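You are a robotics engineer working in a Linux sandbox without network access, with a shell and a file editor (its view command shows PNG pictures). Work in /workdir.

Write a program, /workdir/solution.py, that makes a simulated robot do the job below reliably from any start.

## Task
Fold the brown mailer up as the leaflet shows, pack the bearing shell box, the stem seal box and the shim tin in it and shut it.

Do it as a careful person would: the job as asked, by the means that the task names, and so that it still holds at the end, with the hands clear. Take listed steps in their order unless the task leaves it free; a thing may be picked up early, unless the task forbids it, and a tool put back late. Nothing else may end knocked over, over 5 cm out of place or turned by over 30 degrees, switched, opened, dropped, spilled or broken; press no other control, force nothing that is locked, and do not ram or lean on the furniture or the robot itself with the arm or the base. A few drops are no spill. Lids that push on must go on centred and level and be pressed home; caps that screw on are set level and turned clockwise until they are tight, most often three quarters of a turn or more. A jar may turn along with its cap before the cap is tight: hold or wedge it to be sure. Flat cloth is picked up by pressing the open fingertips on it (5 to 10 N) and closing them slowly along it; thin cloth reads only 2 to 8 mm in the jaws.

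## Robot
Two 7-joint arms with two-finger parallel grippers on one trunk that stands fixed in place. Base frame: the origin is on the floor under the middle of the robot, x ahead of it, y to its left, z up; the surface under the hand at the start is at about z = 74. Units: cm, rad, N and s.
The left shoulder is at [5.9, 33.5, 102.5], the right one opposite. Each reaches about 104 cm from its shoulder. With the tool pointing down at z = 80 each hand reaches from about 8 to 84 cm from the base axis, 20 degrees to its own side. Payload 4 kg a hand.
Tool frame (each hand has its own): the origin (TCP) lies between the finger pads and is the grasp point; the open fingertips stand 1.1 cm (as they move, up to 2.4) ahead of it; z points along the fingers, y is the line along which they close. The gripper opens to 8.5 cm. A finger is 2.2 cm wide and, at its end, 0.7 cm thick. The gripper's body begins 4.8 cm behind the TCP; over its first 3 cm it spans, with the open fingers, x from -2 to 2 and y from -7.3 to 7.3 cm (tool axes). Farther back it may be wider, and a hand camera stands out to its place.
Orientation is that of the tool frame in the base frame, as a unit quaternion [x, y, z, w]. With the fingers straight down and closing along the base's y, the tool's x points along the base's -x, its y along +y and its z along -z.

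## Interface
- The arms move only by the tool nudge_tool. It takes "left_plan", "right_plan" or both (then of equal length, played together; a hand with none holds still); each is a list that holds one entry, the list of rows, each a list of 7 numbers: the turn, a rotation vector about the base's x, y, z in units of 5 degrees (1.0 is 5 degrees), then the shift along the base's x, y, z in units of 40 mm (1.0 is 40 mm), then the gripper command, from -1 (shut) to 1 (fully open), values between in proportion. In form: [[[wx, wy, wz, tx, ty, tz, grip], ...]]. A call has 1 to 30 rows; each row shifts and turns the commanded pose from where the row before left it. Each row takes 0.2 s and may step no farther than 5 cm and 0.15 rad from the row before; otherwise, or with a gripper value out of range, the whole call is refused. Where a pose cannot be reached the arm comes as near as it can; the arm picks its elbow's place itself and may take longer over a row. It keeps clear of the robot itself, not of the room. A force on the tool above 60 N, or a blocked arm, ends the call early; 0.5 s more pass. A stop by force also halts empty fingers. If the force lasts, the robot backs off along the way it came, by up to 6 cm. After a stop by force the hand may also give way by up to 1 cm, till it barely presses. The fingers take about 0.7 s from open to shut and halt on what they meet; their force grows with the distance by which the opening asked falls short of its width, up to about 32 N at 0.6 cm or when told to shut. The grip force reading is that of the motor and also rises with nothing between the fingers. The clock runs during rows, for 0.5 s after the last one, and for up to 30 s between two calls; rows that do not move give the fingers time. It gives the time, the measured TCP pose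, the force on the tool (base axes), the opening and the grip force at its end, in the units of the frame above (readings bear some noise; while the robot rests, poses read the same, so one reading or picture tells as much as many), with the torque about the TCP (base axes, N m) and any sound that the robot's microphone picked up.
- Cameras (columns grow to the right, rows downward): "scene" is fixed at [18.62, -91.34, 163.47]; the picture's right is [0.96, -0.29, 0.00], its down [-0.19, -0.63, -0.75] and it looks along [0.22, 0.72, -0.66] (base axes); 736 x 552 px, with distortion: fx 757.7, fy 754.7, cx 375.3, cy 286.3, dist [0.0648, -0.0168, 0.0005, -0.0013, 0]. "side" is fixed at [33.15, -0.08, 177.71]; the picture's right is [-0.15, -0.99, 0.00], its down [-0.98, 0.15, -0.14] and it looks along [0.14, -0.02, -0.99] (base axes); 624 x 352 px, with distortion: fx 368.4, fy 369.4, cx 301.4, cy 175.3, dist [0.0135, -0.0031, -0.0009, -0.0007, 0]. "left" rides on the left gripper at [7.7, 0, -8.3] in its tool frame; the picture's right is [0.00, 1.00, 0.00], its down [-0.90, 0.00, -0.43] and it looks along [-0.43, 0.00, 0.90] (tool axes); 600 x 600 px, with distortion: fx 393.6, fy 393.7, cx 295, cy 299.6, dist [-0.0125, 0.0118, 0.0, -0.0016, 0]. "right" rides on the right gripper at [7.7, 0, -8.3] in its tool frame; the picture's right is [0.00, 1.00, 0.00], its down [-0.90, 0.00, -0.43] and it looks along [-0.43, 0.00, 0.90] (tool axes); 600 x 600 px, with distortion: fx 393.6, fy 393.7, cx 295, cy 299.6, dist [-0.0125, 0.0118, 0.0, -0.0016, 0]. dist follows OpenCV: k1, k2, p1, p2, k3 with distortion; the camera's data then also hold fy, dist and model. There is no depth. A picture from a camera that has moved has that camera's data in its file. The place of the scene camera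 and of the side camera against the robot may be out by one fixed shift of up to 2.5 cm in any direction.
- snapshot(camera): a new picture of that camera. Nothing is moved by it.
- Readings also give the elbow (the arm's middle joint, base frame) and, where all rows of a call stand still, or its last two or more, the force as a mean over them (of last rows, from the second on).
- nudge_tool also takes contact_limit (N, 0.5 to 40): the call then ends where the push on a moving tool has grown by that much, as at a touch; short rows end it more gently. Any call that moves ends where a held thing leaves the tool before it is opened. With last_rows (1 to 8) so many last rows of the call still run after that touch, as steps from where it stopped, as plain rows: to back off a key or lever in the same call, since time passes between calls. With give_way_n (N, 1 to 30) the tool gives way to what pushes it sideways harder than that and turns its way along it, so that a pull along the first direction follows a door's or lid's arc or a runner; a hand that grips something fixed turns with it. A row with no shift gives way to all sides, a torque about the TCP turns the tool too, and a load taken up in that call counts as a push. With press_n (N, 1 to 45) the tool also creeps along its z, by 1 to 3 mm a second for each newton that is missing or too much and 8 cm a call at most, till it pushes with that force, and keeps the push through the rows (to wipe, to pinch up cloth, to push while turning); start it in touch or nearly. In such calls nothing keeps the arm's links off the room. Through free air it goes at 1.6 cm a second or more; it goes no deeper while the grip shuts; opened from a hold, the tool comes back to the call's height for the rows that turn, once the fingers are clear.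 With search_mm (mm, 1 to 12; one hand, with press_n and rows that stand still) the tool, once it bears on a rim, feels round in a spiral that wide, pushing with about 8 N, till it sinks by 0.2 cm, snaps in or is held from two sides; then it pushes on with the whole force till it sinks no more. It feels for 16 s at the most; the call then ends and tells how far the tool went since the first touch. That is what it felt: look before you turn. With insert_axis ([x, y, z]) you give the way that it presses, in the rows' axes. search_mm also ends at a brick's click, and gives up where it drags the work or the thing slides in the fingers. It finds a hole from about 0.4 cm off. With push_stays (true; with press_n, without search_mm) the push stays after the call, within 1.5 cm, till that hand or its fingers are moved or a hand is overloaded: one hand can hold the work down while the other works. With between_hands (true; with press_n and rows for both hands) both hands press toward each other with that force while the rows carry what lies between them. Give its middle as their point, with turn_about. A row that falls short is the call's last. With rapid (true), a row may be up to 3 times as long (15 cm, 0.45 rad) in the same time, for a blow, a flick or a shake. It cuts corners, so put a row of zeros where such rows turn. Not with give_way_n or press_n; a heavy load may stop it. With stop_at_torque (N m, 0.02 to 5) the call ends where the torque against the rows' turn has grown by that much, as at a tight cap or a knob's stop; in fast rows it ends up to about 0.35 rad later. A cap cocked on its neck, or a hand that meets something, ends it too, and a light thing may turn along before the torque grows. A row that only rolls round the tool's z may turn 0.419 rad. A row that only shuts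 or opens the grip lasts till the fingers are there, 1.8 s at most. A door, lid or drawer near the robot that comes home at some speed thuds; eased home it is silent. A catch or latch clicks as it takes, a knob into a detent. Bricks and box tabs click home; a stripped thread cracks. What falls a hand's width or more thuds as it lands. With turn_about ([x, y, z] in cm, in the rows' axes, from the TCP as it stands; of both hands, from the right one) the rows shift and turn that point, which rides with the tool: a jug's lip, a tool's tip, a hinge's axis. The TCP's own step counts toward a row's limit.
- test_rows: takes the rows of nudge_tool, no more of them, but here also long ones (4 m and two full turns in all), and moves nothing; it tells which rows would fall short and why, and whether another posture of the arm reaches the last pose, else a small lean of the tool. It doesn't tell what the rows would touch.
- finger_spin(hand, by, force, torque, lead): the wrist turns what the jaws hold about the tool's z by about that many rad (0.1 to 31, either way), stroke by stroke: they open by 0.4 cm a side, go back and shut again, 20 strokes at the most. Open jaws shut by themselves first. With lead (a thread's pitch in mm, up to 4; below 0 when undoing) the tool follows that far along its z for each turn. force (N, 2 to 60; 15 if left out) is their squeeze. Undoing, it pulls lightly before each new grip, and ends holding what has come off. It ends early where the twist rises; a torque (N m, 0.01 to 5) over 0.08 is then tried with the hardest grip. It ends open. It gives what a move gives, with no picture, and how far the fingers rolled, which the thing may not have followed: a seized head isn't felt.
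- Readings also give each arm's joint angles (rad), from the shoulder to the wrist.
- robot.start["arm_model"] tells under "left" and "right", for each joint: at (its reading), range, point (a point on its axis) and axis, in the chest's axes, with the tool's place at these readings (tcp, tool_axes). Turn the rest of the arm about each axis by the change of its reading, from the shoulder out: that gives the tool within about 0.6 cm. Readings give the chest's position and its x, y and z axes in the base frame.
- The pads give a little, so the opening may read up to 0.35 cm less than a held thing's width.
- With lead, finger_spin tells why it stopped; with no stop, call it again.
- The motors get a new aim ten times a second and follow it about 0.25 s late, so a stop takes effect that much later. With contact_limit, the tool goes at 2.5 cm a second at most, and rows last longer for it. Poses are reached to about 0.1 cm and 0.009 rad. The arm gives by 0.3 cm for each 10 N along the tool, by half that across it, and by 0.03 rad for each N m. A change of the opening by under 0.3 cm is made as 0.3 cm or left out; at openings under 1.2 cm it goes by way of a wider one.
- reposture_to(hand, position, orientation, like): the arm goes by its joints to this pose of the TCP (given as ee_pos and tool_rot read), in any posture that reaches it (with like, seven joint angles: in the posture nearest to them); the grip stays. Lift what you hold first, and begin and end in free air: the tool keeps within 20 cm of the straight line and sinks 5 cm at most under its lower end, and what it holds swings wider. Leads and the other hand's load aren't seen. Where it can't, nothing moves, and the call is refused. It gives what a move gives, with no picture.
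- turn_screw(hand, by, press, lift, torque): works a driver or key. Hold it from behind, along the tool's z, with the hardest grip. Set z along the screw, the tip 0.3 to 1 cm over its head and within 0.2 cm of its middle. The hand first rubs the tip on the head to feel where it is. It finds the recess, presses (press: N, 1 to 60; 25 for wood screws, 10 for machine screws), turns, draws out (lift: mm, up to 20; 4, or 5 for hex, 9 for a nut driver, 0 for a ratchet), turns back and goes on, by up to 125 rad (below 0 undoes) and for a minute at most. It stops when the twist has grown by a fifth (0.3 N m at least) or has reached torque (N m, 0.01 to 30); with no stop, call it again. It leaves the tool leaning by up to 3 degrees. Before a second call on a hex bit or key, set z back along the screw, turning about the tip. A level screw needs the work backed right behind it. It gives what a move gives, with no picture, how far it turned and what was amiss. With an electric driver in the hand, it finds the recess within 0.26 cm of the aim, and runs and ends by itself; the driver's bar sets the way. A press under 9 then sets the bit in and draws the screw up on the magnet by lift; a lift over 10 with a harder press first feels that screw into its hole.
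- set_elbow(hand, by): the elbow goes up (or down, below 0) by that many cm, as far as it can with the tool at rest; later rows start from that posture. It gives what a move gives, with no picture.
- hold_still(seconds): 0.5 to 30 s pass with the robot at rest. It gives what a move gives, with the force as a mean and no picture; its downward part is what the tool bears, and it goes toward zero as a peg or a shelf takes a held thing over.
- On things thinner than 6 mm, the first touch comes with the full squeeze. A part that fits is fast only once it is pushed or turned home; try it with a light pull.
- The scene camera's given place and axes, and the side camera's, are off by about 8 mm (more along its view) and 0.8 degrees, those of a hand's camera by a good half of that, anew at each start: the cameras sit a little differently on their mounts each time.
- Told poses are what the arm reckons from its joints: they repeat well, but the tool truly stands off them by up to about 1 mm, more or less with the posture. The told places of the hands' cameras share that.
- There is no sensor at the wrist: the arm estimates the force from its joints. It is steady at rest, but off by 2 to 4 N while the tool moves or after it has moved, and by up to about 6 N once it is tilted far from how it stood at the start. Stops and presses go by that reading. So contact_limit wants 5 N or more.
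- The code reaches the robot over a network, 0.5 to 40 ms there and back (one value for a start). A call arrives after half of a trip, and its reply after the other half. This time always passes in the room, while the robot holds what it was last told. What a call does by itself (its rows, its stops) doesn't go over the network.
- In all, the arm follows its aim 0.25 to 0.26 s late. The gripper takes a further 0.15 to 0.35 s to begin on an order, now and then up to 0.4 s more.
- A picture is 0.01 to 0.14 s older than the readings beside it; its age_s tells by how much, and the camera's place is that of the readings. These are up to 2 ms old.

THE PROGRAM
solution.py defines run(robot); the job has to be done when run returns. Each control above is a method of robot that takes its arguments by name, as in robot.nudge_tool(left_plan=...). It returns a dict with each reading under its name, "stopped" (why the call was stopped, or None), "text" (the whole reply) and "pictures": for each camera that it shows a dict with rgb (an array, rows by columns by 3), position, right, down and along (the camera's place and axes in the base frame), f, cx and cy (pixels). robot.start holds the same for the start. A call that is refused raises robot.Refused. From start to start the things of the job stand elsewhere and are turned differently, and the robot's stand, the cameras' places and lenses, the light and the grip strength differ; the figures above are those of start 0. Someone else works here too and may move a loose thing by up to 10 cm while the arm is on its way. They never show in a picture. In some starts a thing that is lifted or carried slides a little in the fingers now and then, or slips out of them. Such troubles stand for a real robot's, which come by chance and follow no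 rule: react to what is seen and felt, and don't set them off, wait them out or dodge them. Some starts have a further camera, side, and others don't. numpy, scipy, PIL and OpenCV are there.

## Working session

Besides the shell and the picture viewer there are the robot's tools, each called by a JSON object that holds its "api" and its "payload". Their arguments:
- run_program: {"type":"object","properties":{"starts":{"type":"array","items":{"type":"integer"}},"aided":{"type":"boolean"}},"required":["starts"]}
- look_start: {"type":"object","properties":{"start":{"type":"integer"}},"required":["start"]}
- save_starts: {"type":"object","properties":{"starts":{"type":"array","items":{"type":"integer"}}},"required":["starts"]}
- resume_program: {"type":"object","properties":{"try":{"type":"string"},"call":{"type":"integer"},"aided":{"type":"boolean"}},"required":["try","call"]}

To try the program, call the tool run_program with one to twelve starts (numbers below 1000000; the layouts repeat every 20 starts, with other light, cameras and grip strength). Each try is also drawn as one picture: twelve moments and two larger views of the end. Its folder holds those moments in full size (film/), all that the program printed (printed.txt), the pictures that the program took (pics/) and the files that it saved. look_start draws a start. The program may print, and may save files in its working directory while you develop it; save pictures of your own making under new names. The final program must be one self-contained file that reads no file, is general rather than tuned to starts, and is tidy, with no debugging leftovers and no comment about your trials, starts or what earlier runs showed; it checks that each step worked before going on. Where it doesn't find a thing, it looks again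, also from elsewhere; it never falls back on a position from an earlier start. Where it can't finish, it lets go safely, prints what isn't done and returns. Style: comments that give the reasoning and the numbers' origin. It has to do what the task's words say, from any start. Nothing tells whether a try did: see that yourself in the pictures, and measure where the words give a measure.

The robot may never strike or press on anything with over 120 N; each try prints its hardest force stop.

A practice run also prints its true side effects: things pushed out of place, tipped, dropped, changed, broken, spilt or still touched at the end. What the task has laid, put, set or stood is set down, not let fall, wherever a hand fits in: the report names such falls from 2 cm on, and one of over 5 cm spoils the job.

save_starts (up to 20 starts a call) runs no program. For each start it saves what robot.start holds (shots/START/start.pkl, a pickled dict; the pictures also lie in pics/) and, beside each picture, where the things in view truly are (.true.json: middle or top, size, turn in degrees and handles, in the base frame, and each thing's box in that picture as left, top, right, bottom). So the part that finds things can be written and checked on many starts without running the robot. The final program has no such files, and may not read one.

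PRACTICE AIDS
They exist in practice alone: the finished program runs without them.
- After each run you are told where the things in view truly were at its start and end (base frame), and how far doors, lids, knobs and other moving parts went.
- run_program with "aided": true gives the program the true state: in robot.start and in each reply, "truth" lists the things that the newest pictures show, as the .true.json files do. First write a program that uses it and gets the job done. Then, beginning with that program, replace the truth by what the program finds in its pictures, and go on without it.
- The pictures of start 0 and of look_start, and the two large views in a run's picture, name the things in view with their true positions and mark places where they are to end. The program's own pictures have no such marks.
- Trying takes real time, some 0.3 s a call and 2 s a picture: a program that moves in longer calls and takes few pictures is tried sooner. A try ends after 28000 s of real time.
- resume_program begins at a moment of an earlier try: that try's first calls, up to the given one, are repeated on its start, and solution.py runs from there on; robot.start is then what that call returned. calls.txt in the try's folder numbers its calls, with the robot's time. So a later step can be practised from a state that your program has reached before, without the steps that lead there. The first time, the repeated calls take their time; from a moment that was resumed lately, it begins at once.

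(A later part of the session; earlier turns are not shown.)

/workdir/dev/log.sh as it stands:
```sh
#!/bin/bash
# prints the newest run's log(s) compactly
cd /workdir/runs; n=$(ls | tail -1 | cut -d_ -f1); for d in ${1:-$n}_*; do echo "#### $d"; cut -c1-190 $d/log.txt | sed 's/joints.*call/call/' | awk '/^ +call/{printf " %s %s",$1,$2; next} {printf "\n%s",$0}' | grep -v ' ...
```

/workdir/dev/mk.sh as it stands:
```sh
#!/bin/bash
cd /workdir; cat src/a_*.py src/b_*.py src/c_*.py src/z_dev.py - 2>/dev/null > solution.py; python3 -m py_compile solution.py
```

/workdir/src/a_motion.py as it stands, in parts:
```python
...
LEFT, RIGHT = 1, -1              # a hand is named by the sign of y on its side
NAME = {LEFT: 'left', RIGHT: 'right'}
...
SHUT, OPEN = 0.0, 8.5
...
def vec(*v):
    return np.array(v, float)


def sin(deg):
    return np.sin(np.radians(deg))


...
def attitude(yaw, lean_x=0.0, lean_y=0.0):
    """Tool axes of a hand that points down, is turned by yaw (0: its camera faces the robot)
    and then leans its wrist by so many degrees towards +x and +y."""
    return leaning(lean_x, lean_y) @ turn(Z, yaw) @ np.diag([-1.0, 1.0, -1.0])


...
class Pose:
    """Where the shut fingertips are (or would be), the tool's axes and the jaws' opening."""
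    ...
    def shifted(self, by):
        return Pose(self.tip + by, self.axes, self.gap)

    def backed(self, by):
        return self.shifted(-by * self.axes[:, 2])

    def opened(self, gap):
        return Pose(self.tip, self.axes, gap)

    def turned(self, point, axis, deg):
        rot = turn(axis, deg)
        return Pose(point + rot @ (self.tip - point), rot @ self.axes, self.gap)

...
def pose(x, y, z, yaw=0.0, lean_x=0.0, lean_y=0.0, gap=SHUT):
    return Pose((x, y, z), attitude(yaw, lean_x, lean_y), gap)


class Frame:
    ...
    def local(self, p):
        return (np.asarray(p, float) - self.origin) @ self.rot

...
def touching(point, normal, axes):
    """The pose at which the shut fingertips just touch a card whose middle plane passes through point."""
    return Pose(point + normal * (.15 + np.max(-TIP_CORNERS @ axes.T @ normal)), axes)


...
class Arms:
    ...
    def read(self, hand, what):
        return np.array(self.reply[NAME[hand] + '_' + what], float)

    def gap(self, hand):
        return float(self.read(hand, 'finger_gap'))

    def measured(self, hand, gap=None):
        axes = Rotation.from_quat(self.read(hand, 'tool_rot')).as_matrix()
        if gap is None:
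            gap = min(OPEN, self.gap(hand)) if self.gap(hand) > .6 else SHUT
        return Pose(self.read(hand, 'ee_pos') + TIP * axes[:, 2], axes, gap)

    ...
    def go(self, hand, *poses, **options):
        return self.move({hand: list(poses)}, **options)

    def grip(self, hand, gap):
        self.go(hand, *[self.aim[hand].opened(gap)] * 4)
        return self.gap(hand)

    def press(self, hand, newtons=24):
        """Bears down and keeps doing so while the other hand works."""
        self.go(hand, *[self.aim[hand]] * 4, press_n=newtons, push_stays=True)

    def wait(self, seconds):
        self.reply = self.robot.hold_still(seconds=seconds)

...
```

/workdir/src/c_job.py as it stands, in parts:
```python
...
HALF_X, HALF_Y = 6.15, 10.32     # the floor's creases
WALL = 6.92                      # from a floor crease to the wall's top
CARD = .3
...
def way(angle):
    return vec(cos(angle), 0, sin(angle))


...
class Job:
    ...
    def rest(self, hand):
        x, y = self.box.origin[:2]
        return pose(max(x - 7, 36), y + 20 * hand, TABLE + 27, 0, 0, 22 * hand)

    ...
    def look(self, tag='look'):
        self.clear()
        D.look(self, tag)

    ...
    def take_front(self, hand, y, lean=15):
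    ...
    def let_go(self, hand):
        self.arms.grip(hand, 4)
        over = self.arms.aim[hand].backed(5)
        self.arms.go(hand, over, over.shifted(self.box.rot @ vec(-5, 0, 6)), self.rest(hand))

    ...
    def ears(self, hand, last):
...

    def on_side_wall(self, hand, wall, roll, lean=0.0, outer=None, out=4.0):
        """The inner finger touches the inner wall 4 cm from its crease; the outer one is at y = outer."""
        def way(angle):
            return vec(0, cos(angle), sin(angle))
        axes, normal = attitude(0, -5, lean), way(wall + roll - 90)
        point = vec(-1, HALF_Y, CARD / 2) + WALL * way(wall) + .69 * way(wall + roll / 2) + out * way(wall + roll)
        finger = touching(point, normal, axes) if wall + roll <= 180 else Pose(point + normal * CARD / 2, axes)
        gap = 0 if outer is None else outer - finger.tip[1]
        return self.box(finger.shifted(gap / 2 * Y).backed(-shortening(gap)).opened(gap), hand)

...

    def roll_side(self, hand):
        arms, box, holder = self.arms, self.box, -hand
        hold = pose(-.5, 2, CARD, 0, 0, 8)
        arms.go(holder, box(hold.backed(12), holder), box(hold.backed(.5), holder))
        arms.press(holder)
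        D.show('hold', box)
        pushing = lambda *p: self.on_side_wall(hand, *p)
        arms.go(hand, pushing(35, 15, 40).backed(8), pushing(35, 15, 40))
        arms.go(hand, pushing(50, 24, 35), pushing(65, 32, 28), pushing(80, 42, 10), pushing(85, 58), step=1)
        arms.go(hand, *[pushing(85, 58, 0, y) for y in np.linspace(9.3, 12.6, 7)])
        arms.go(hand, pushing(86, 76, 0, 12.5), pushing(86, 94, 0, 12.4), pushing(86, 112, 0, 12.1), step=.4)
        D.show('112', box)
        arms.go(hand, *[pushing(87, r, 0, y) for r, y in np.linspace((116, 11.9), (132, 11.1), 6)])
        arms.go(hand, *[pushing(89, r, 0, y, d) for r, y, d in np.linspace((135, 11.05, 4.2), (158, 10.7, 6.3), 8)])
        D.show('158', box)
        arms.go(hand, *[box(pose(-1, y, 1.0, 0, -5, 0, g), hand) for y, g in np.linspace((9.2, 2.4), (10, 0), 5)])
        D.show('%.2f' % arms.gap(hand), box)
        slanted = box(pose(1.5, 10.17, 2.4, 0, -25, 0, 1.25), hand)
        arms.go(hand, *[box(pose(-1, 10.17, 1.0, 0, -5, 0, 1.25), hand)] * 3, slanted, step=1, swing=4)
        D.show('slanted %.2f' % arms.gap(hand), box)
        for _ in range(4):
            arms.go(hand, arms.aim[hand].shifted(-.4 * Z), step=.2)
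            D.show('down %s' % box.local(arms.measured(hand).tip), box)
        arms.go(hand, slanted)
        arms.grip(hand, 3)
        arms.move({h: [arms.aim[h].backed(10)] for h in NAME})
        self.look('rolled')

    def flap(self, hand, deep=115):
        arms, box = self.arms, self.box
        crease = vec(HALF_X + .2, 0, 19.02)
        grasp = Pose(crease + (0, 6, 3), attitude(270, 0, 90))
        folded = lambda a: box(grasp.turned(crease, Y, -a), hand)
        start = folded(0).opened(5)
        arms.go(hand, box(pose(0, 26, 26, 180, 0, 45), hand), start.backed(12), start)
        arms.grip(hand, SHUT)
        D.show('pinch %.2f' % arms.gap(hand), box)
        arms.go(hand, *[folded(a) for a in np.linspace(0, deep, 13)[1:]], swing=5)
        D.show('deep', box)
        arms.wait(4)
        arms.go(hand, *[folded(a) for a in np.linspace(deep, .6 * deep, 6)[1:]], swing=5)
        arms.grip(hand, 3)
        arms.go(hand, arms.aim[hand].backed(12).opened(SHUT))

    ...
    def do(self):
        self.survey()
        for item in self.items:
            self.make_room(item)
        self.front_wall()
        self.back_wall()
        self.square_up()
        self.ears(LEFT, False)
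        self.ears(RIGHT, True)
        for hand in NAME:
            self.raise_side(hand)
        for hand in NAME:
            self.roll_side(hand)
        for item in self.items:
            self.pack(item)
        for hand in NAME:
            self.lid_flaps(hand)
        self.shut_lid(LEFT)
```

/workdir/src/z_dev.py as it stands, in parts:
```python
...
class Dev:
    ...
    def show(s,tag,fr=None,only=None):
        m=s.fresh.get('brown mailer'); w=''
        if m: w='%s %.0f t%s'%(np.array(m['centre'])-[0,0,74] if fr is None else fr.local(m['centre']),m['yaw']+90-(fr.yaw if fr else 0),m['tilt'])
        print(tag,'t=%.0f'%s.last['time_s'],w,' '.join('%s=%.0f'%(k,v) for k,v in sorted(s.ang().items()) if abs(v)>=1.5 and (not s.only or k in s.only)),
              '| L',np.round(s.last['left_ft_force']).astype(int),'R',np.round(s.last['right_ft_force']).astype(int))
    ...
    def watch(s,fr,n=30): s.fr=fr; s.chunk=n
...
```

```bash
cd /workdir; python3 - <<'E'
s=open('src/c_job.py').read()
a=s.index("    def roll_side(self"); b=s.index("    def flap(self")
s=s[:a]+'''    def right_back_wall(self, hand):
        arms, box, axes = self.arms, self.box, attitude(0, 15, 50)

        def pushing(angle):
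            return box(touching(vec(HALF_X, 7.5, CARD / 2) + 5.3 * way(angle), way(angle - 90), axes), hand)

        arms.go(hand, pushing(55).backed(22), pushing(55))
        arms.go(hand, pushing(70), pushing(80), pushing(91), step=.6)
        arms.wait(7)
        D.show('back', box)
        arms.go(hand, pushing(65), pushing(65).backed(22), step=2)

    def roll_side(self, hand, first):
        arms, box, holder = self.arms, self.box, -hand
        hold = self.take_front(holder, 5)
        arms.go(holder, box(hold.turned(vec(-HALF_X, 0, CARD / 2), Y, 88 - self.angles['front']), holder), swing=3)
        if first:
            self.right_back_wall(hand)
        D.show('hold', box)
        pushing = lambda *p: self.on_side_wall(hand, *p)
        arms.go(hand, pushing(35, 15, 40).backed(8), pushing(35, 15, 40))
        arms.go(hand, pushing(50, 24, 35), pushing(65, 32, 28), pushing(80, 42, 10), pushing(85, 58), step=1)
        arms.go(hand, *[pushing(85, 58, 0, y) for y in np.linspace(9.3, 12.6, 7)])
        arms.go(hand, pushing(86, 76, 0, 12.5), pushing(86, 94, 0, 12.4), pushing(86, 112, 0, 12.1), step=.4)
        D.show('112', box)
        arms.go(hand, *[pushing(87, r, 0, y) for r, y in np.linspace((116, 11.9), (132, 11.1), 6)])
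        arms.go(hand, *[pushing(89, r, 0, y, d) for r, y, d in np.linspace((135, 11.05, 4.2), (158, 10.7, 6.3), 8)])
        D.show('158', box)
        arms.go(hand, *[box(pose(-1, y, 1.0, 0, -5, 0, g), hand) for y, g in np.linspace((9.2, 2.4), (10, 0), 5)])
        D.show('%.2f' % arms.gap(hand), box)
        arms.grip(hand, 2)
        top = box(pose(-1, 9.65, 7.7, 0, -5), hand)
        arms.go(hand, top.backed(.5).opened(2))
        D.show('free', box)
        arms.grip(hand, SHUT)
        arms.go(hand, top)
        for force in (20, 28, 36):
            arms.press(hand, force)
            D.show('pressed %s' % box.local(arms.measured(hand).tip), box)
        arms.go(hand, arms.aim[hand].backed(10), self.rest(hand))
        self.let_go(holder)
        self.look('rolled')

'''+s[b:]
s=s.replace("self.roll_side(hand)","self.roll_side(hand, hand == LEFT)")
open('src/c_job.py','w').write(s)
E
dev/mk.sh <<'E'
def test(j):
    D.look(j,'start')
    for h in NAME: j.roll_side(h,h==LEFT)
E
```

```text
(no output)
```

{"api": "resume_program", "payload": {"try": "057_start44", "call": 135, "aided": true}}

```text
start 44: the program ran to its end; ended at 428 s after 52 calls; force stops 0; side effects: none; picture: runs/061_start44/film.png
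truly, at the start (base frame, cm): brown mailer middle [52.8, -15.3, 74.1], turned -69.0 degrees; bearing shell box middle [54.2, -48.3, 74.8], turned 100.0 degrees; brown mailer inside top [53.2, -15.1, 74.3], turned -69.0 degrees; stem seal box middle [67.7, 14.1, 74.8], turned 71.0 degrees; shim tin middle [47.3, -36.9, 74.8], turned 134.0 degrees; brown mailer right front ear middle [48.6, -30.6, 74.1], turned to -0.0 degrees (shut 90.0, open 0.0); brown mailer right inner wall middle [60.5, -35.1, 74.1], turned to 0.0 degrees (shut 90.0, open 0.0); brown mailer right wall top middle [59.1, -31.7, 74.1], turned to 0.0 degrees (shut 90.0, open 0.0); brown mailer right outer wall middle [57.8, -28.1, 74.1], turned to 0.0 degrees (shut 90.0, open 0.0); brown mailer left inner wall middle [45.1, 4.6, 74.1], turned to 0.0 degrees (shut 90.0, open 0.0); brown mailer left wall top middle [46.4, 1.1, 74.1], turned to 0.0 degrees (shut 90.0, open 0.0); brown mailer left front ear middle [39.3, -6.8, 74.1], turned to -0.0 degrees (shut 90.0, open 0.0); brown mailer left outer wall middle [47.8, -2.4, 74.1], turned to 0.0 degrees (shut 90.0, open 0.0); brown mailer front wall middle [43.9, -18.7, 74.1], turned to 0.0 degrees (shut 90.0, open 0.0); brown mailer right back ear middle [66.2, -23.7, 74.1], turned to 0.0 degrees (shut 90.0, open 0.0); brown mailer left back ear middle [57.0, 0.1, 74.1], turned to 0.0 degrees (shut 90.0, open 0.0)
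truly, at the end (base frame, cm): brown mailer middle [44.4, -7.7, 74.1], turned -97.0 degrees; bearing shell box middle [54.2, -48.3, 74.8], turned 100.0 degrees; brown mailer inside top [44.8, -7.8, 74.3], turned -97.0 degrees; stem seal box middle [67.7, 14.1, 74.8], turned 71.0 degrees; shim tin middle [63.8, -44.4, 74.8], turned 128.0 degrees; brown mailer right lid wing middle [49.2, -20.2, 87.1], turned to 1.1 degrees (shut 90.0, open 0.0); brown mailer left lid wing middle [52.3, 3.1, 87.1], turned to 0.0 degrees (shut 90.0, open 0.0); brown mailer tuck flap middle [50.9, -8.6, 96.1], turned to -0.0 degrees (shut 90.0, open 0.0); brown mailer left inner wall middle [45.9, 3.8, 81.5], turned to 63.6 degrees (shut 90.0, open 0.0); brown mailer left wall top middle [46.3, 6.9, 79.8], turned to 42.7 degrees (shut 90.0, open 0.0); brown mailer right wall top middle [43.1, -17.7, 81.1], turned to 85.5 degrees (shut 90.0, open 0.0); brown mailer lid middle [50.8, -8.5, 87.0], turned to 0.5 degrees (shut 90.0, open 0.0); brown mailer left front ear middle [42.2, 2.9, 77.6], turned to 85.1 degrees (shut 90.0, open 0.0); brown mailer left outer wall middle [46.0, 4.7, 76.8], turned to 50.4 degrees (shut 90.0, open 0.0); brown mailer right outer wall middle [43.1, -18.0, 77.6], turned to 89.6 degrees (shut 90.0, open 0.0); brown mailer right inner wall middle [43.2, -17.3, 77.7], turned to 93.8 degrees (shut 90.0, open 0.0)
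truly, parts that move: brown mailer right front ear turns from 90 (shut) to 0 (open) degrees: -0 at the start, -0 to 90 on the way, 89.5 at the end; brown mailer right inner wall turns from 90 (shut) to 0 (open) degrees: 0 at the start, 0 to 98.6 on the way, 93.8 at the end; brown mailer right wall top turns from 90 (shut) to 0 (open) degrees: 0 at the start, 0 to 98.3 on the way, 85.5 at the end; brown mailer right outer wall turns from 90 (shut) to 0 (open) degrees: 0 at the start, 0 to 90.4 on the way, 89.6 at the end; brown mailer left inner wall turns from 90 (shut) to 0 (open) degrees: 0 at the start, 0 to 110.6 on the way, 63.6 at the end; brown mailer left wall top turns from 90 (shut) to 0 (open) degrees: 0 at the start, 0 to 84.7 on the way, 42.7 at the end; brown mailer left front ear turns from 90 (shut) to 0 (open) degrees: -0 at the start, -0 to 130 on the way, 85.1 at the end; brown mailer left outer wall turns from 90 (shut) to 0 (open) degrees: 0 at the start, 0 to 90.4 on the way, 50.4 at the end
== 04_rolled t=428 [44.4 -7.7  0.1] -7 t0 F=88 lfe=85 li=64 lo=50 lt=43 ri=94 ro=90 rt=86 | L [ 1 -2  0] R [ 0  0 -1]
```

```bash
cd /workdir; dev/log.sh
```

```text
#### 061_start44
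== 00_start t=325 [ 48.6 -10.2   0.1] 1 t0 F=82 lfe=82 lo=44 lt=8 rfe=86 ro=46 rt=4 | L [ 0 -1  0] R [-1  0  0] call 2
gap 0.29
back t=345 [0.  0.2 0.2] 0 t1 B=89 F=89 lbe=85 lo=44 lt=8 rbe=85 rfe=86 ro=45 rt=4 | L [3 2 0] R [-2 -2  0]
hold t=348 [0.1 0.1 0.2] 0 t0 B=85 F=88 lfe=84 rbe=85 rfe=86 ro=45 rt=4 | L [ 1  1 -1] R [-2  0  1]
112 t=360 [0.1 0.1 0.1] 0 t0 B=83 F=88 lbe=91 lfe=90 li=42 lo=90 lt=65 rbe=84 rfe=86 ro=45 rt=4 | L [ 1 -1  3] R [0 0 0]
158 t=364 [0.  0.1 0.2] 0 t0 B=84 F=88 lbe=90 lfe=90 li=71 lo=90 lt=85 rbe=84 rfe=86 ro=45 rt=4 | L [-1 -2  1] R [0 1 0]
0.91 t=366 [0.  0.1 0.2] 0 t0 B=84 F=88 lbe=90 lfe=90 li=111 lo=90 lt=70 rbe=84 rfe=86 ro=45 rt=4 | L [2 2 0] R [-1 -1 -2]
free t=369 [0.  0.1 0.2] 0 t0 B=84 F=88 lbe=90 lfe=90 li=110 lo=90 lt=69 rbe=84 rfe=86 ro=45 rt=4 | L [0 1 0] R [ 0 -1 -2]
pressed [-1.    9.15  7.39] t=373 [0.  0.1 0.2] 0 t0 B=84 F=88 lbe=90 lfe=86 li=73 lo=59 lt=43 rbe=84 rfe=86 ro=45 rt=4 | L [-4 -3 18] R [ 0 -1 -1]
pressed [-1.    8.8   7.27] t=374 [0.  0.1 0.2] 0 t0 B=84 F=88 lbe=96 lfe=86 li=76 lo=62 lt=40 rbe=84 rfe=86 ro=45 rt=4 | L [-7 -6 26] R [ 1 -1 -1]
pressed [-0.97  8.54  7.17] t=376 [0.  0.1 0.2] 0 t0 B=85 F=88 lbe=101 lfe=87 li=77 lo=64 lt=39 rbe=84 rfe=86 ro=45 rt=4 | L [-7 -8 34] R [ 1  0 -1]
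== 02_rolled t=385 [ 48.7 -10.1   0.1] 1 t0 B=84 F=82 lbe=82 lfe=82 li=64 lo=50 lt=41 rfe=86 rt=4 | L [ 0  0 -1] R [-2 -1 -1] call 29
gap 0.45
hold t=392 [0.92 0.88 0.4 ] -4 t2 B=88 F=89 lbe=123 lfe=130 li=82 lo=72 lt=33 rbe=84 rfe=86 | L [ 4 -8 33] R [0 0 0]
112 t=404 [0.82 1.08 0.3 ] -3 t2 F=89 lfe=127 li=82 lo=72 lt=33 rbe=89 rfe=89 ri=11 ro=88 rt=98 | L [ 2 -6 33] R [2 0 4]
158 t=407 [0.82 1.08 0.3 ] -3 t1 B=89 F=89 lbe=122 lfe=126 li=83 lo=72 lt=33 rbe=90 rfe=90 ri=64 ro=89 rt=98 | L [ 3 -6 33] R [-1  6  7]
  note: heard: click, click
0.99 t=409 [0.62 0.89 0.2 ] -2 t0 B=89 F=89 lbe=88 lfe=125 li=83 lo=72 lt=32 rbe=90 rfe=90 ri=99 ro=90 rt=82 | L [-2 -2  3] R [2 3 0]
free t=412 [0.82 0.98 0.3 ] -1 t1 B=89 F=88 lfe=125 li=80 lo=72 lt=35 rbe=90 rfe=90 ri=98 ro=90 rt=82 | L [-1 -2  2] R [-2  0 -1]
pressed [-0.85 -9.78  6.63] t=416 [0.82 1.28 0.1 ] -1 t0 B=88 F=88 lfe=124 li=79 lo=72 lt=36 rbe=90 rfe=90 ri=97 ro=90 rt=82 | L [1 1 2] R [-5 -6 14]
pressed [-0.84 -9.77  6.61] t=418 [0.82 1.28 0.1 ] -1 t0 B=88 F=88 lfe=124 li=79 lo=72 lt=36 rbe=90 rfe=90 ri=97 ro=90 rt=82 | L [1 1 2] R [-8 -8 29]
pressed [-0.83 -9.75  6.6 ] t=419 [0.82 1.28 0.1 ] -1 t0 B=88 F=88 lfe=123 li=79 lo=72 lt=36 rbe=90 rfe=90 ri=94 ro=90 rt=85 | L [1 1 2] R [-10  -9  35]
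== 04_rolled t=428 [44.4 -7.7  0.1] -7 t0 F=88 lfe=85 li=64 lo=50 lt=43 ri=94 ro=90 rt=86 | L [ 1 -2  0] R [ 0  0 -1] call 52
```

```bash
cd /workdir; python3 - <<'E'
s=open('src/c_job.py').read()
s=s.replace("def on_side_wall(self, hand, wall, roll, lean=0.0, outer=None, out=4.0):","def on_side_wall(self, hand, wall, roll, lean=0.0, outer=None, out=4.0, slant=5):")
s=s.replace("axes, normal = attitude(0, -5, lean), way(wall + roll - 90)","axes, normal = attitude(0, -slant, lean), way(wall + roll - 90)")
s=s.replace("point = vec(-1, HALF_Y, CARD / 2) + WALL","point = vec(slant / 8 - 1.6, HALF_Y, CARD / 2) + WALL")
s=s.replace("else Pose(point + normal * CARD / 2, axes)","else Pose(point + normal * CARD / 2 + 1.1 * sin(slant) * Z, axes)")
a=s.index("        pushing = lambda *p: self.on_side_wall(hand, *p)"); b=s.index("    def flap(self")
s=s[:a]+'''        pushing = lambda *p: self.on_side_wall(hand, *p, slant=25)
        arms.go(hand, pushing(35, 15, 40).backed(8), pushing(35, 15, 40))
        arms.go(hand, pushing(50, 24, 35), pushing(65, 32, 28), pushing(80, 42, 10), pushing(85, 58), step=1)
        arms.go(hand, *[pushing(85, 58, 0, y) for y in np.linspace(9.3, 12.6, 7)])
        arms.go(hand, pushing(86, 76, 0, 12.5), pushing(86, 94, 0, 12.4), pushing(86, 112, 0, 12.1), step=.4)
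        D.show('112', box)
        arms.go(hand, *[pushing(87, r, 0, y) for r, y in np.linspace((116, 11.9), (132, 11.1), 6)])
        arms.go(hand, *[pushing(89, r, 0, y, d) for r, y, d in np.linspace((135, 11.05, 4.2), (158, 10.7, 6), 8)])
        D.show('158', box)
        arms.go(hand, *[box(pose(1.5, y, 2, 0, -25, 0, g), hand) for y, g in np.linspace((9.2, 2.4), (10, 0), 5)])
        D.show('%.2f' % arms.gap(hand), box)
        for _ in range(5):
            arms.go(hand, arms.aim[hand].shifted(-.4 * Z), step=.2)
            D.show('down %s' % box.local(arms.measured(hand).tip), box)
        arms.go(hand, box(pose(1.5, 10, 1.3, 0, -25), hand))
        arms.grip(hand, 3)
        arms.go(hand, arms.aim[hand].backed(9), self.rest(hand))
        self.let_go(holder)
        self.look('rolled')

'''+s[b:]
open('src/c_job.py','w').write(s)
E
dev/mk.sh <<'E'
def test(j):
    D.look(j,'start'); D.only='B F lo lt li ro rt ri'.split()
    for h in NAME: j.roll_side(h,h==LEFT)
E
```

```text
(no output)
```

{"api": "resume_program", "payload": {"try": "057_start44", "call": 135, "aided": true}}

```text
start 44: the program ran to its end; ended at 424 s after 52 calls; force stops 0; side effects: none; picture: runs/062_start44/film.png
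truly, at the start (base frame, cm): brown mailer middle [52.8, -15.3, 74.1], turned -69.0 degrees; bearing shell box middle [54.2, -48.3, 74.8], turned 100.0 degrees; brown mailer inside top [53.2, -15.1, 74.3], turned -69.0 degrees; stem seal box middle [67.7, 14.1, 74.8], turned 71.0 degrees; shim tin middle [47.3, -36.9, 74.8], turned 134.0 degrees; brown mailer right front ear middle [48.6, -30.6, 74.1], turned to -0.0 degrees (shut 90.0, open 0.0); brown mailer right inner wall middle [60.5, -35.1, 74.1], turned to 0.0 degrees (shut 90.0, open 0.0); brown mailer right wall top middle [59.1, -31.7, 74.1], turned to 0.0 degrees (shut 90.0, open 0.0); brown mailer right outer wall middle [57.8, -28.1, 74.1], turned to 0.0 degrees (shut 90.0, open 0.0); brown mailer left inner wall middle [45.1, 4.6, 74.1], turned to 0.0 degrees (shut 90.0, open 0.0); brown mailer left wall top middle [46.4, 1.1, 74.1], turned to 0.0 degrees (shut 90.0, open 0.0); brown mailer left front ear middle [39.3, -6.8, 74.1], turned to -0.0 degrees (shut 90.0, open 0.0); brown mailer left outer wall middle [47.8, -2.4, 74.1], turned to 0.0 degrees (shut 90.0, open 0.0); brown mailer front wall middle [43.9, -18.7, 74.1], turned to 0.0 degrees (shut 90.0, open 0.0); brown mailer right back ear middle [66.2, -23.7, 74.1], turned to 0.0 degrees (shut 90.0, open 0.0); brown mailer left back ear middle [57.0, 0.1, 74.1], turned to 0.0 degrees (shut 90.0, open 0.0)
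truly, at the end (base frame, cm): brown mailer middle [48.4, -10.1, 74.1], turned -89.0 degrees; bearing shell box middle [54.2, -48.3, 74.8], turned 100.0 degrees; brown mailer inside top [48.8, -10.1, 74.3], turned -89.0 degrees; stem seal box middle [67.7, 14.1, 74.8], turned 71.0 degrees; shim tin middle [63.8, -44.4, 74.8], turned 128.0 degrees; brown mailer left lid wing middle [54.6, 1.8, 87.1], turned to 0.0 degrees (shut 90.0, open 0.0); brown mailer right lid wing middle [54.9, -21.8, 87.1], turned to 1.1 degrees (shut 90.0, open 0.0); brown mailer right wall top middle [48.5, -20.1, 81.1], turned to 81.1 degrees (shut 90.0, open 0.0); brown mailer left wall top middle [48.2, -0.1, 81.1], turned to 79.9 degrees (shut 90.0, open 0.0); brown mailer tuck flap middle [54.9, -10.0, 96.1], turned to -0.0 degrees (shut 90.0, open 0.0); brown mailer right front ear middle [45.1, -20.2, 77.5], turned to 89.6 degrees (shut 90.0, open 0.0); brown mailer left front ear middle [44.8, -0.1, 77.5], turned to 89.6 degrees (shut 90.0, open 0.0); brown mailer right outer wall middle [48.5, -20.5, 77.6], turned to 89.7 degrees (shut 90.0, open 0.0); brown mailer left outer wall middle [48.2, 0.2, 77.6], turned to 89.7 degrees (shut 90.0, open 0.0); brown mailer right inner wall middle [48.5, -19.7, 77.8], turned to 98.3 degrees (shut 90.0, open 0.0); brown mailer left inner wall middle [48.2, -0.5, 77.8], turned to 99.4 degrees (shut 90.0, open 0.0)
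truly, parts that move: brown mailer right front ear turns from 90 (shut) to 0 (open) degrees: -0 at the start, -0 to 90 on the way, 89.6 at the end; brown mailer right inner wall turns from 90 (shut) to 0 (open) degrees: 0 at the start, 0 to 107.3 on the way, 98.3 at the end; brown mailer right wall top turns from 90 (shut) to 0 (open) degrees: 0 at the start, 0 to 99.2 on the way, 81.1 at the end; brown mailer right outer wall turns from 90 (shut) to 0 (open) degrees: 0 at the start, 0 to 90.4 on the way, 89.7 at the end; brown mailer left inner wall turns from 90 (shut) to 0 (open) degrees: 0 at the start, 0 to 108.2 on the way, 99.4 at the end; brown mailer left wall top turns from 90 (shut) to 0 (open) degrees: 0 at the start, 0 to 87.8 on the way, 79.9 at the end; brown mailer left front ear turns from 90 (shut) to 0 (open) degrees: -0 at the start, -0 to 90.1 on the way, 89.6 at the end; brown mailer left outer wall turns from 90 (shut) to 0 (open) degrees: 0 at the start, 0 to 90.4 on the way, 89.7 at the end
== 04_rolled t=424 [ 48.4 -10.1   0.1] 1 t0 F=89 li=99 lo=90 lt=80 ri=98 ro=90 rt=81 | L [ 1  1 -1] R [-1 -1 -1]
```

```bash
cd /workdir; dev/log.sh
```

```text
#### 062_start44
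== 00_start t=325 [ 48.6 -10.2   0.1] 1 t0 F=82 lfe=82 lo=44 lt=8 rfe=86 ro=46 rt=4 | L [ 0 -1  0] R [-1  0  0] call 2
gap 0.29
back t=345 [0.  0.2 0.2] 0 t1 B=89 F=89 lo=44 lt=8 ro=45 rt=4 | L [3 2 0] R [-2 -2  0]
hold t=348 [0.1 0.1 0.2] 0 t0 B=85 F=88 ro=45 rt=4 | L [ 1  1 -1] R [-2  0  1]
112 t=361 [0.1 0.1 0.1] 0 t0 B=82 F=88 li=35 lo=90 lt=70 ro=45 rt=4 | L [-1 -2  2] R [ 0 -1  0]
158 t=364 [0.1 0.1 0.1] 0 t0 B=84 F=88 li=68 lo=90 lt=88 ro=45 rt=4 | L [ 0 -2  2] R [ 0  0 -1]
0.91 t=366 [0.1 0.1 0.2] 0 t0 B=84 F=88 li=108 lo=90 lt=72 ro=45 rt=4 | L [-2 -2  2] R [0 1 0]
down [ 1.47 10.04  2.18] t=367 [0.1 0.1 0.2] 0 t0 B=84 F=88 li=108 lo=90 lt=72 ro=45 rt=4 | L [-3 -1 10] R [0 0 0]
down [ 1.48 10.04  2.17] t=368 [0.1 0.1 0.2] 0 t0 B=84 F=88 li=108 lo=90 lt=72 ro=45 rt=4 | L [-5  0 17] R [0 0 0]
down [ 1.49 10.04  2.15] t=369 [0.1 0.1 0.2] 0 t0 B=84 F=88 li=107 lo=90 lt=74 ro=45 rt=4 | L [-7  2 24] R [ 1  0 -1]
  note: heard: click, click
down [ 1.55 10.05  1.87] t=370 [0.1 0.1 0.2] 0 t0 B=84 F=88 li=100 lo=90 lt=80 ro=45 rt=4 | L [-6  3 26] R [1 0 0]
down [ 1.64 10.    1.5 ] t=371 [0.1 0.1 0.2] 0 t0 B=87 F=88 li=100 lo=90 lt=80 ro=45 rt=4 | L [-5  4 26] R [1 0 0]
== 02_rolled t=383 [ 48.6 -10.    0.1] 1 t0 F=88 li=99 lo=90 lt=80 ro=45 rt=4 | L [0 0 1] R [-1 -1  0] call 29
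gap 0.29
hold t=391 [-0.2 -0.1  0.2] -0 t0 B=88 F=88 li=99 lo=90 lt=80 | L [ 0 -1  4] R [-1 -1  1]
112 t=402 [-0.2 -0.1  0.1] -0 t0 B=88 F=88 li=99 lo=90 lt=80 ri=11 ro=90 rt=89 | L [ 0 -3  2] R [0 1 2]
158 t=406 [-0.2 -0.1  0.1] -0 t0 B=88 F=88 li=99 lo=90 lt=80 ri=55 ro=90 rt=99 | L [-1  0  2] R [ 0 -2  5]
1.84 t=407 [-0.2 -0.1  0.1] -0 t0 B=88 F=88 li=99 lo=90 lt=80 ri=93 ro=89 rt=77 | L [-1 -2  1] R [1 3 5]
down [  1.55 -10.05   2.25] t=408 [-0.2  0.   0.2] -0 t0 B=88 F=88 li=99 lo=90 lt=80 ri=107 ro=90 rt=73 | L [-1  1  0] R [-2 -2 14]
down [  1.56 -10.05   2.22] t=409 [-0.2  0.   0.2] -0 t0 B=88 F=88 li=99 lo=90 lt=80 ri=106 ro=90 rt=74 | L [-1  1  0] R [-4 -3 22]
  note: heard: click, click
down [  1.59 -10.03   2.08] t=410 [-0.2  0.   0.2] -0 t0 B=88 F=88 li=99 lo=90 lt=80 ri=100 ro=90 rt=80 | L [0 1 0] R [-6 -4 26]
down [  1.65 -10.04   1.73] t=411 [-0.2  0.   0.2] -0 t0 B=88 F=88 li=99 lo=90 lt=80 ri=100 ro=90 rt=80 | L [0 2 0] R [-5 -4 27]
down [  1.74 -10.04   1.33] t=412 [-0.2  0.   0.2] -0 t0 B=88 F=88 li=99 lo=90 lt=80 ri=99 ro=90 rt=81 | L [-1  1  0] R [-4 -4 28]
== 04_rolled t=424 [ 48.4 -10.1   0.1] 1 t0 F=89 li=99 lo=90 lt=80 ri=98 ro=90 rt=81 | L [ 1  1 -1] R [-1 -1 -1] call 52
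```

```bash
cd /workdir; python3 - <<'E'
s=open('src/c_job.py').read()
a=s.index("        for _ in range(5):\n            arms.go(hand, arms.aim[hand].shifted(-.4 * Z)"); b=s.index("        arms.go(hand, box(pose(1.5, 10, 1.3")
s=s[:a]+'''        arms.grip(hand, SHUT)
        arms.go(hand, arms.aim[hand].shifted(-2.7 * Z), step=.2)
        D.show('down %.2f %s' % (arms.gap(hand), box.local(arms.measured(hand).tip)), box)
'''+s[b:]
s=s.replace("pushing(80), pushing(91), step=.6)","pushing(80), pushing(93), step=.6)")
open('src/c_job.py','w').write(s)
E
dev/mk.sh <<'E'
def test(j):
    D.look(j,'start'); D.only='B F lbe lfe lw Lid lo'.split(); D.watch(j.box,3)
    j.ears(LEFT,False)
E
```

```text
(no output)
```

{"api": "resume_program", "payload": {"try": "057_start55", "call": 75, "aided": true}}

```text
start 55: the program ran to its end; ended at 215 s after 48 calls; force stops 0; side effects: none; picture: runs/063_start55/film.png
truly, at the start (base frame, cm): brown mailer middle [54.3, -0.3, 74.1], turned -117.0 degrees; bearing shell box middle [70.1, -27.5, 74.8], turned -124.0 degrees; brown mailer inside top [54.6, -0.4, 74.3], turned -117.0 degrees; stem seal box middle [72.4, 27.7, 74.8], turned -139.0 degrees; shim tin middle [69.1, -37.9, 74.8], turned 11.0 degrees; brown mailer right inner wall middle [44.7, -19.3, 74.1], turned to 0.0 degrees (shut 90.0, open 0.0); brown mailer right wall top middle [46.4, -16.0, 74.1], turned to 0.0 degrees (shut 90.0, open 0.0); brown mailer right outer wall middle [48.1, -12.6, 74.1], turned to 0.0 degrees (shut 90.0, open 0.0); brown mailer right back ear middle [57.0, -15.9, 74.1], turned to 0.0 degrees (shut 90.0, open 0.0); brown mailer left front ear middle [51.5, 15.4, 74.1], turned to -0.0 degrees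 (shut 90.0, open 0.0); brown mailer front wall middle [45.7, 4.0, 74.1], turned to 0.0 degrees (shut 90.0, open 0.0); brown mailer right lid wing middle [66.1, -19.3, 74.1], turned to 0.0 degrees (shut 90.0, open 0.0); brown mailer right front ear middle [40.1, -7.5, 74.1], turned to -0.0 degrees (shut 90.0, open 0.0); brown mailer left outer wall middle [60.4, 12.1, 74.1], turned to 0.0 degrees (shut 90.0, open 0.0); brown mailer left wall top middle [62.1, 15.5, 74.1], turned to 0.0 degrees (shut 90.0, open 0.0); brown mailer left inner wall middle [63.8, 18.8, 74.1], turned to 0.0 degrees (shut 90.0, open 0.0)
truly, at the end (base frame, cm): brown mailer middle [49.6, -0.3, 74.1], turned -91.0 degrees; bearing shell box middle [61.5, -30.9, 74.8], turned -18.0 degrees; brown mailer inside top [50.0, -0.3, 74.3], turned -91.0 degrees; stem seal box middle [72.4, 27.7, 74.8], turned -139.0 degrees; shim tin middle [69.1, -37.9, 74.8], turned 11.0 degrees; brown mailer right lid wing middle [58.5, -12.2, 86.8], turned to 0.0 degrees (shut 90.0, open 0.0); brown mailer left lid wing middle [58.8, 11.4, 86.8], turned to 1.2 degrees (shut 90.0, open 0.0); brown mailer right front ear middle [42.4, -13.0, 77.4], turned to -0.9 degrees (shut 90.0, open 0.0); brown mailer left front ear middle [45.4, 10.1, 78.0], turned to 82.8 degrees (shut 90.0, open 0.0); brown mailer tuck flap middle [60.7, -0.4, 95.6], turned to -0.0 degrees (shut 90.0, open 0.0); brown mailer right inner wall middle [49.4, -21.6, 74.3], turned to -0.0 degrees (shut 90.0, open 0.0); brown mailer right wall top middle [49.4, -17.9, 74.2], turned to 0.8 degrees (shut 90.0, open 0.0); brown mailer left back ear middle [54.0, 10.0, 78.0], turned to 82.3 degrees (shut 90.0, open 0.0); brown mailer right outer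 wall middle [49.5, -14.1, 74.2], turned to 0.2 degrees (shut 90.0, open 0.0); brown mailer right back ear middle [56.8, -13.1, 77.3], turned to -9.1 degrees (shut 90.0, open 0.0); brown mailer left inner wall middle [49.9, 21.0, 74.3], turned to 0.8 degrees (shut 90.0, open 0.0)
truly, parts that move: brown mailer right inner wall turns from 90 (shut) to 0 (open) degrees: 0 at the start, 0 to 0 on the way, -0 at the end; brown mailer right wall top turns from 90 (shut) to 0 (open) degrees: 0 at the start, 0 to 0.9 on the way, 0.8 at the end; brown mailer right outer wall turns from 90 (shut) to 0 (open) degrees: 0 at the start, 0 to 2.3 on the way, 0.2 at the end; brown mailer right back ear turns from 90 (shut) to 0 (open) degrees: 0 at the start, -35.5 to 13.1 on the way, -9.1 at the end; brown mailer left front ear turns from 90 (shut) to 0 (open) degrees: -0 at the start, -12.2 to 143.5 on the way, 82.8 at the end; brown mailer front wall turns from 90 (shut) to 0 (open) degrees: 0 at the start, 0 to 140.8 on the way, 75.6 at the end; brown mailer right lid wing turns from 90 (shut) to 0 (open) degrees: 0 at the start, 0 to 0 on the way, 0 at the end; brown mailer right front ear turns from 90 (shut) to 0 (open) degrees: -0 at the start, -12.2 to -0 on the way, -0.9 at the end
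== 02_ears t=215 [49.6 -0.3  0.1] -1 t0 B=77 F=76 lbe=82 lfe=83 | L [-1  2 -2] R [0 0 0]
```

```bash
cd /workdir; dev/log.sh | sed 's/g0.00\/0.00//' | head -48
```

```text
#### 063_start55
== 00_start t=157 [49.5 -0.3  0.1] 0 t0 B=83 F=81 rbe=-9 | L [ 0  1 -2] R [0 0 1] call 2
  [ -4.4 -14.5  20. ]  t=158 [0.  0.  0.1] 0 t0 B=83 F=81 | L [ 0  1 -2] R [0 0 2]
  [-1.5 -8.9 14.1]  t=159 [0.  0.  0.1] 0 t0 B=83 F=81 | L [ 0  1 -1] R [0 0 2]
  [-0.5 -6.1  6.5]  t=160 [0.  0.  0.1] 0 t0 B=83 F=81 | L [ 1  1 -1] R [ 0 -2  2]
  [-0.5 -5.1  0.8]  t=161 [0.  0.  0.1] 0 t0 B=83 F=81 | L [ 0  1 -1] R [ 0 -1  1]
  [-0.5 -4.9  0.2]  t=162 [0.  0.  0.1] 0 t0 B=83 F=81 | L [ 0  1 -1] R [-6 -7 20]
  [-0.5 -4.9  0.2]  t=163 [0.  0.  0.1] 0 t0 B=83 F=81 | L [ 0  1 -1] R [-3 -4 15]
  [-0.5 19.4 22. ]  t=164 [0.  0.  0.1] 0 t0 B=83 F=81 | L [ 0  1 -2] R [-5 -8 22]
  [ 6.  18.9 16.9]  t=166 [0.  0.  0.1] 0 t0 B=83 F=81 lbe=-18 | L [ 3 -1  0] R [-5 -7 22]
  [10.4 18.  11.1]  t=167 [0.  0.  0.1] 0 t0 B=83 F=81 lbe=-18 | L [1 0 0] R [-5 -7 22]
  [10.4 14.4  4.6]  t=168 [0.  0.  0.1] 0 t0 B=83 F=81 lbe=-18 | L [0 0 0] R [-5 -7 23]
  [10.4 11.9  2.9]  t=169 [0.  0.  0.1] 0 t0 B=83 F=81 lbe=-18 | L [ 1 -1  0] R [-5 -7 22]
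  [ 7.9 14.   3.2]  t=171 [0.  0.  0.1] 0 t0 B=83 F=81 | L [3 0 1] R [-5 -7 22]
  [ 4.7 13.9  3.5]  t=172 [0.  0.  0.1] 0 t0 B=93 F=81 lbe=37 | L [ 2  2 -2] R [-5 -7 22]
  [ 3.3 12.7  3.7]  t=174 [0.  0.  0.1] 0 t0 B=92 F=81 lbe=62 | L [ 1  0 -1] R [-4 -6 22]
  [ 2.5 10.9  3.8]  t=175 [0.  0.  0.1] 0 t0 B=91 F=81 lbe=87 | L [2 1 0] R [-4 -6 22]
  [2.9 8.  3.7]  t=176 [0.  0.  0.1] 0 t0 B=84 F=81 lbe=132 | L [ 1  3 -1] R [-4 -6 22]
  [3.5 7.1 3.6]  t=177 [0.  0.  0.1] 0 t0 B=78 F=81 lbe=144 | L [1 1 0] R [-4 -6 22]
  [ 2.4 10.1  3.8]  t=183 [0.  0.  0.1] 0 t0 B=77 F=81 lbe=96 | L [ 2 -2  0] R [-4 -6 22]
  [ 3.4 12.9  3.7]  t=184 [0.  0.  0.1] 0 t0 B=77 F=81 lbe=82 | L [ 1 -1 -2] R [-5 -8 24]
  [ 2.7 16.   6.8]  t=185 [0.  0.  0.1] 0 t0 B=77 F=81 lbe=82 | L [ 1 -1  0] R [-5 -7 24]
  [ 1.9 19.1 10. ]  t=186 [0.  0.  0.1] 0 t0 B=77 F=81 lbe=82 | L [ 2  0 -1] R [-5 -7 24]
  [-1.  22.8 13. ]  t=188 [0.  0.  0.1] 0 t0 B=77 F=81 | L [ 2 -1  0] R [-5 -7 24]
  [-2. 24. 14.]  t=188 [0.  0.  0.1] 0 t0 B=77 F=81 lbe=82 | L [ 0  0 -1] R [-5 -7 23]
  [-6.7 18.6 15.6]  t=190 [0.  0.  0.1] 0 t0 B=77 F=81 lbe=82 | L [ 4 -1 -2] R [-5 -7 24]
  [-9.8 14.8 14.1]  t=191 [0.  0.  0.1] 0 t0 B=77 F=81 lbe=82 | L [ 1  0 -1] R [-5 -7 24]
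  [-9.8 13.6  5.9]  t=192 [0.  0.  0.1] 0 t0 B=77 F=81 | L [3 2 0] R [-5 -7 24]
  [-9.8 12.9  3. ]  t=193 [0.  0.  0.1] 0 t0 B=77 F=81 lbe=82 | L [ 2 -1 -1] R [-5 -6 23]
  [-7.8 14.   3.2]  t=194 [0.  0.  0.1] 0 t0 B=77 F=83 lbe=82 lfe=4 | L [ 2 -2 -2] R [-4 -5 23]
  [-4.9 14.1  3.5]  t=195 [0.1 0.1 0.1] 0 t0 B=77 F=94 lbe=82 lfe=31 | L [ 0  1 -1] R [-4 -5 23]
  [-3.5 13.   3.6]  t=196 [0.2 0.1 0.1] -1 t0 B=77 F=92 lbe=82 lfe=58 | L [ 0  2 -1] R [-3 -5 23]
  [-2.5 11.3  3.8]  t=198 [0.2 0.1 0.1] -1 t0 B=77 F=92 lbe=82 lfe=88 | L [ 1  3 -1] R [-3 -5 23]
  [-2.5  8.4  3.8]  t=199 [0.2 0.1 0.1] -1 t0 B=77 F=82 lbe=82 lfe=130 | L [1 2 1] R [-3 -5 23]
  [-3.1  7.3  3.7]  t=200 [0.2 0.1 0.1] -1 t0 B=77 F=77 lbe=82 lfe=144 | L [1 3 0] R [-3 -6 23]
  [-2.3 10.7  3.8]  t=206 [0.2 0.1 0.1] -1 t0 B=77 F=76 lbe=82 lfe=96 | L [ 1  0 -1] R [-3 -5 23]
  [-3.6 13.2  3.6]  t=207 [0.2 0.1 0.1] -1 t0 B=77 F=76 lbe=82 lfe=83 | L [ 0 -1 -2] R [-3 -5 23]
  [-3.6 14.4  8. ]  t=209 [0.2 0.1 0.1] -1 t0 B=77 F=76 lbe=82 lfe=83 | L [ 0 -1 -1] R [-2 -5 23]
  [-3.6 15.6 12.3]  t=210 [0.2 0.1 0.1] -1 t0 B=77 F=76 lbe=82 lfe=83 | L [ 1  2 -2] R [-3 -5 23]
  [-3.6 15.6 12.3]  t=211 [0.1 0.  0.1] -1 t0 B=77 F=76 lbe=82 lfe=83 | L [ 1  1 -2] R [0 0 0]
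  [-3.6 15.6 12.3]  t=212 [0.1 0.  0.1] -1 t0 B=77 F=76 lbe=82 lfe=83 | L [ 1  1 -1] R [0 1 0]
  [-5.1 17.5 18.6]  t=213 [0.1 0.  0.1] -1 t0 B=77 F=76 lbe=82 lfe=83 | L [3 1 0] R [ 1 -1  1]
  [-6.5 19.4 24.9]  t=214 [0.1 0.  0.1] -1 t0 B=77 F=76 lbe=82 lfe=83 | L [ 0  1 -2] R [0 0 2]
  [-7. 20. 27.]  t=215 [0.1 0.  0.1] -1 t0 B=77 F=76 lbe=82 lfe=83 | L [-1  2 -2] R [0 0 0]
== 02_ears t=215 [49.6 -0.3  0.1] -1 t0 B=77 F=76 lbe=82 lfe=83 | L [-1  2 -2] R [0 0 0] call 48
```

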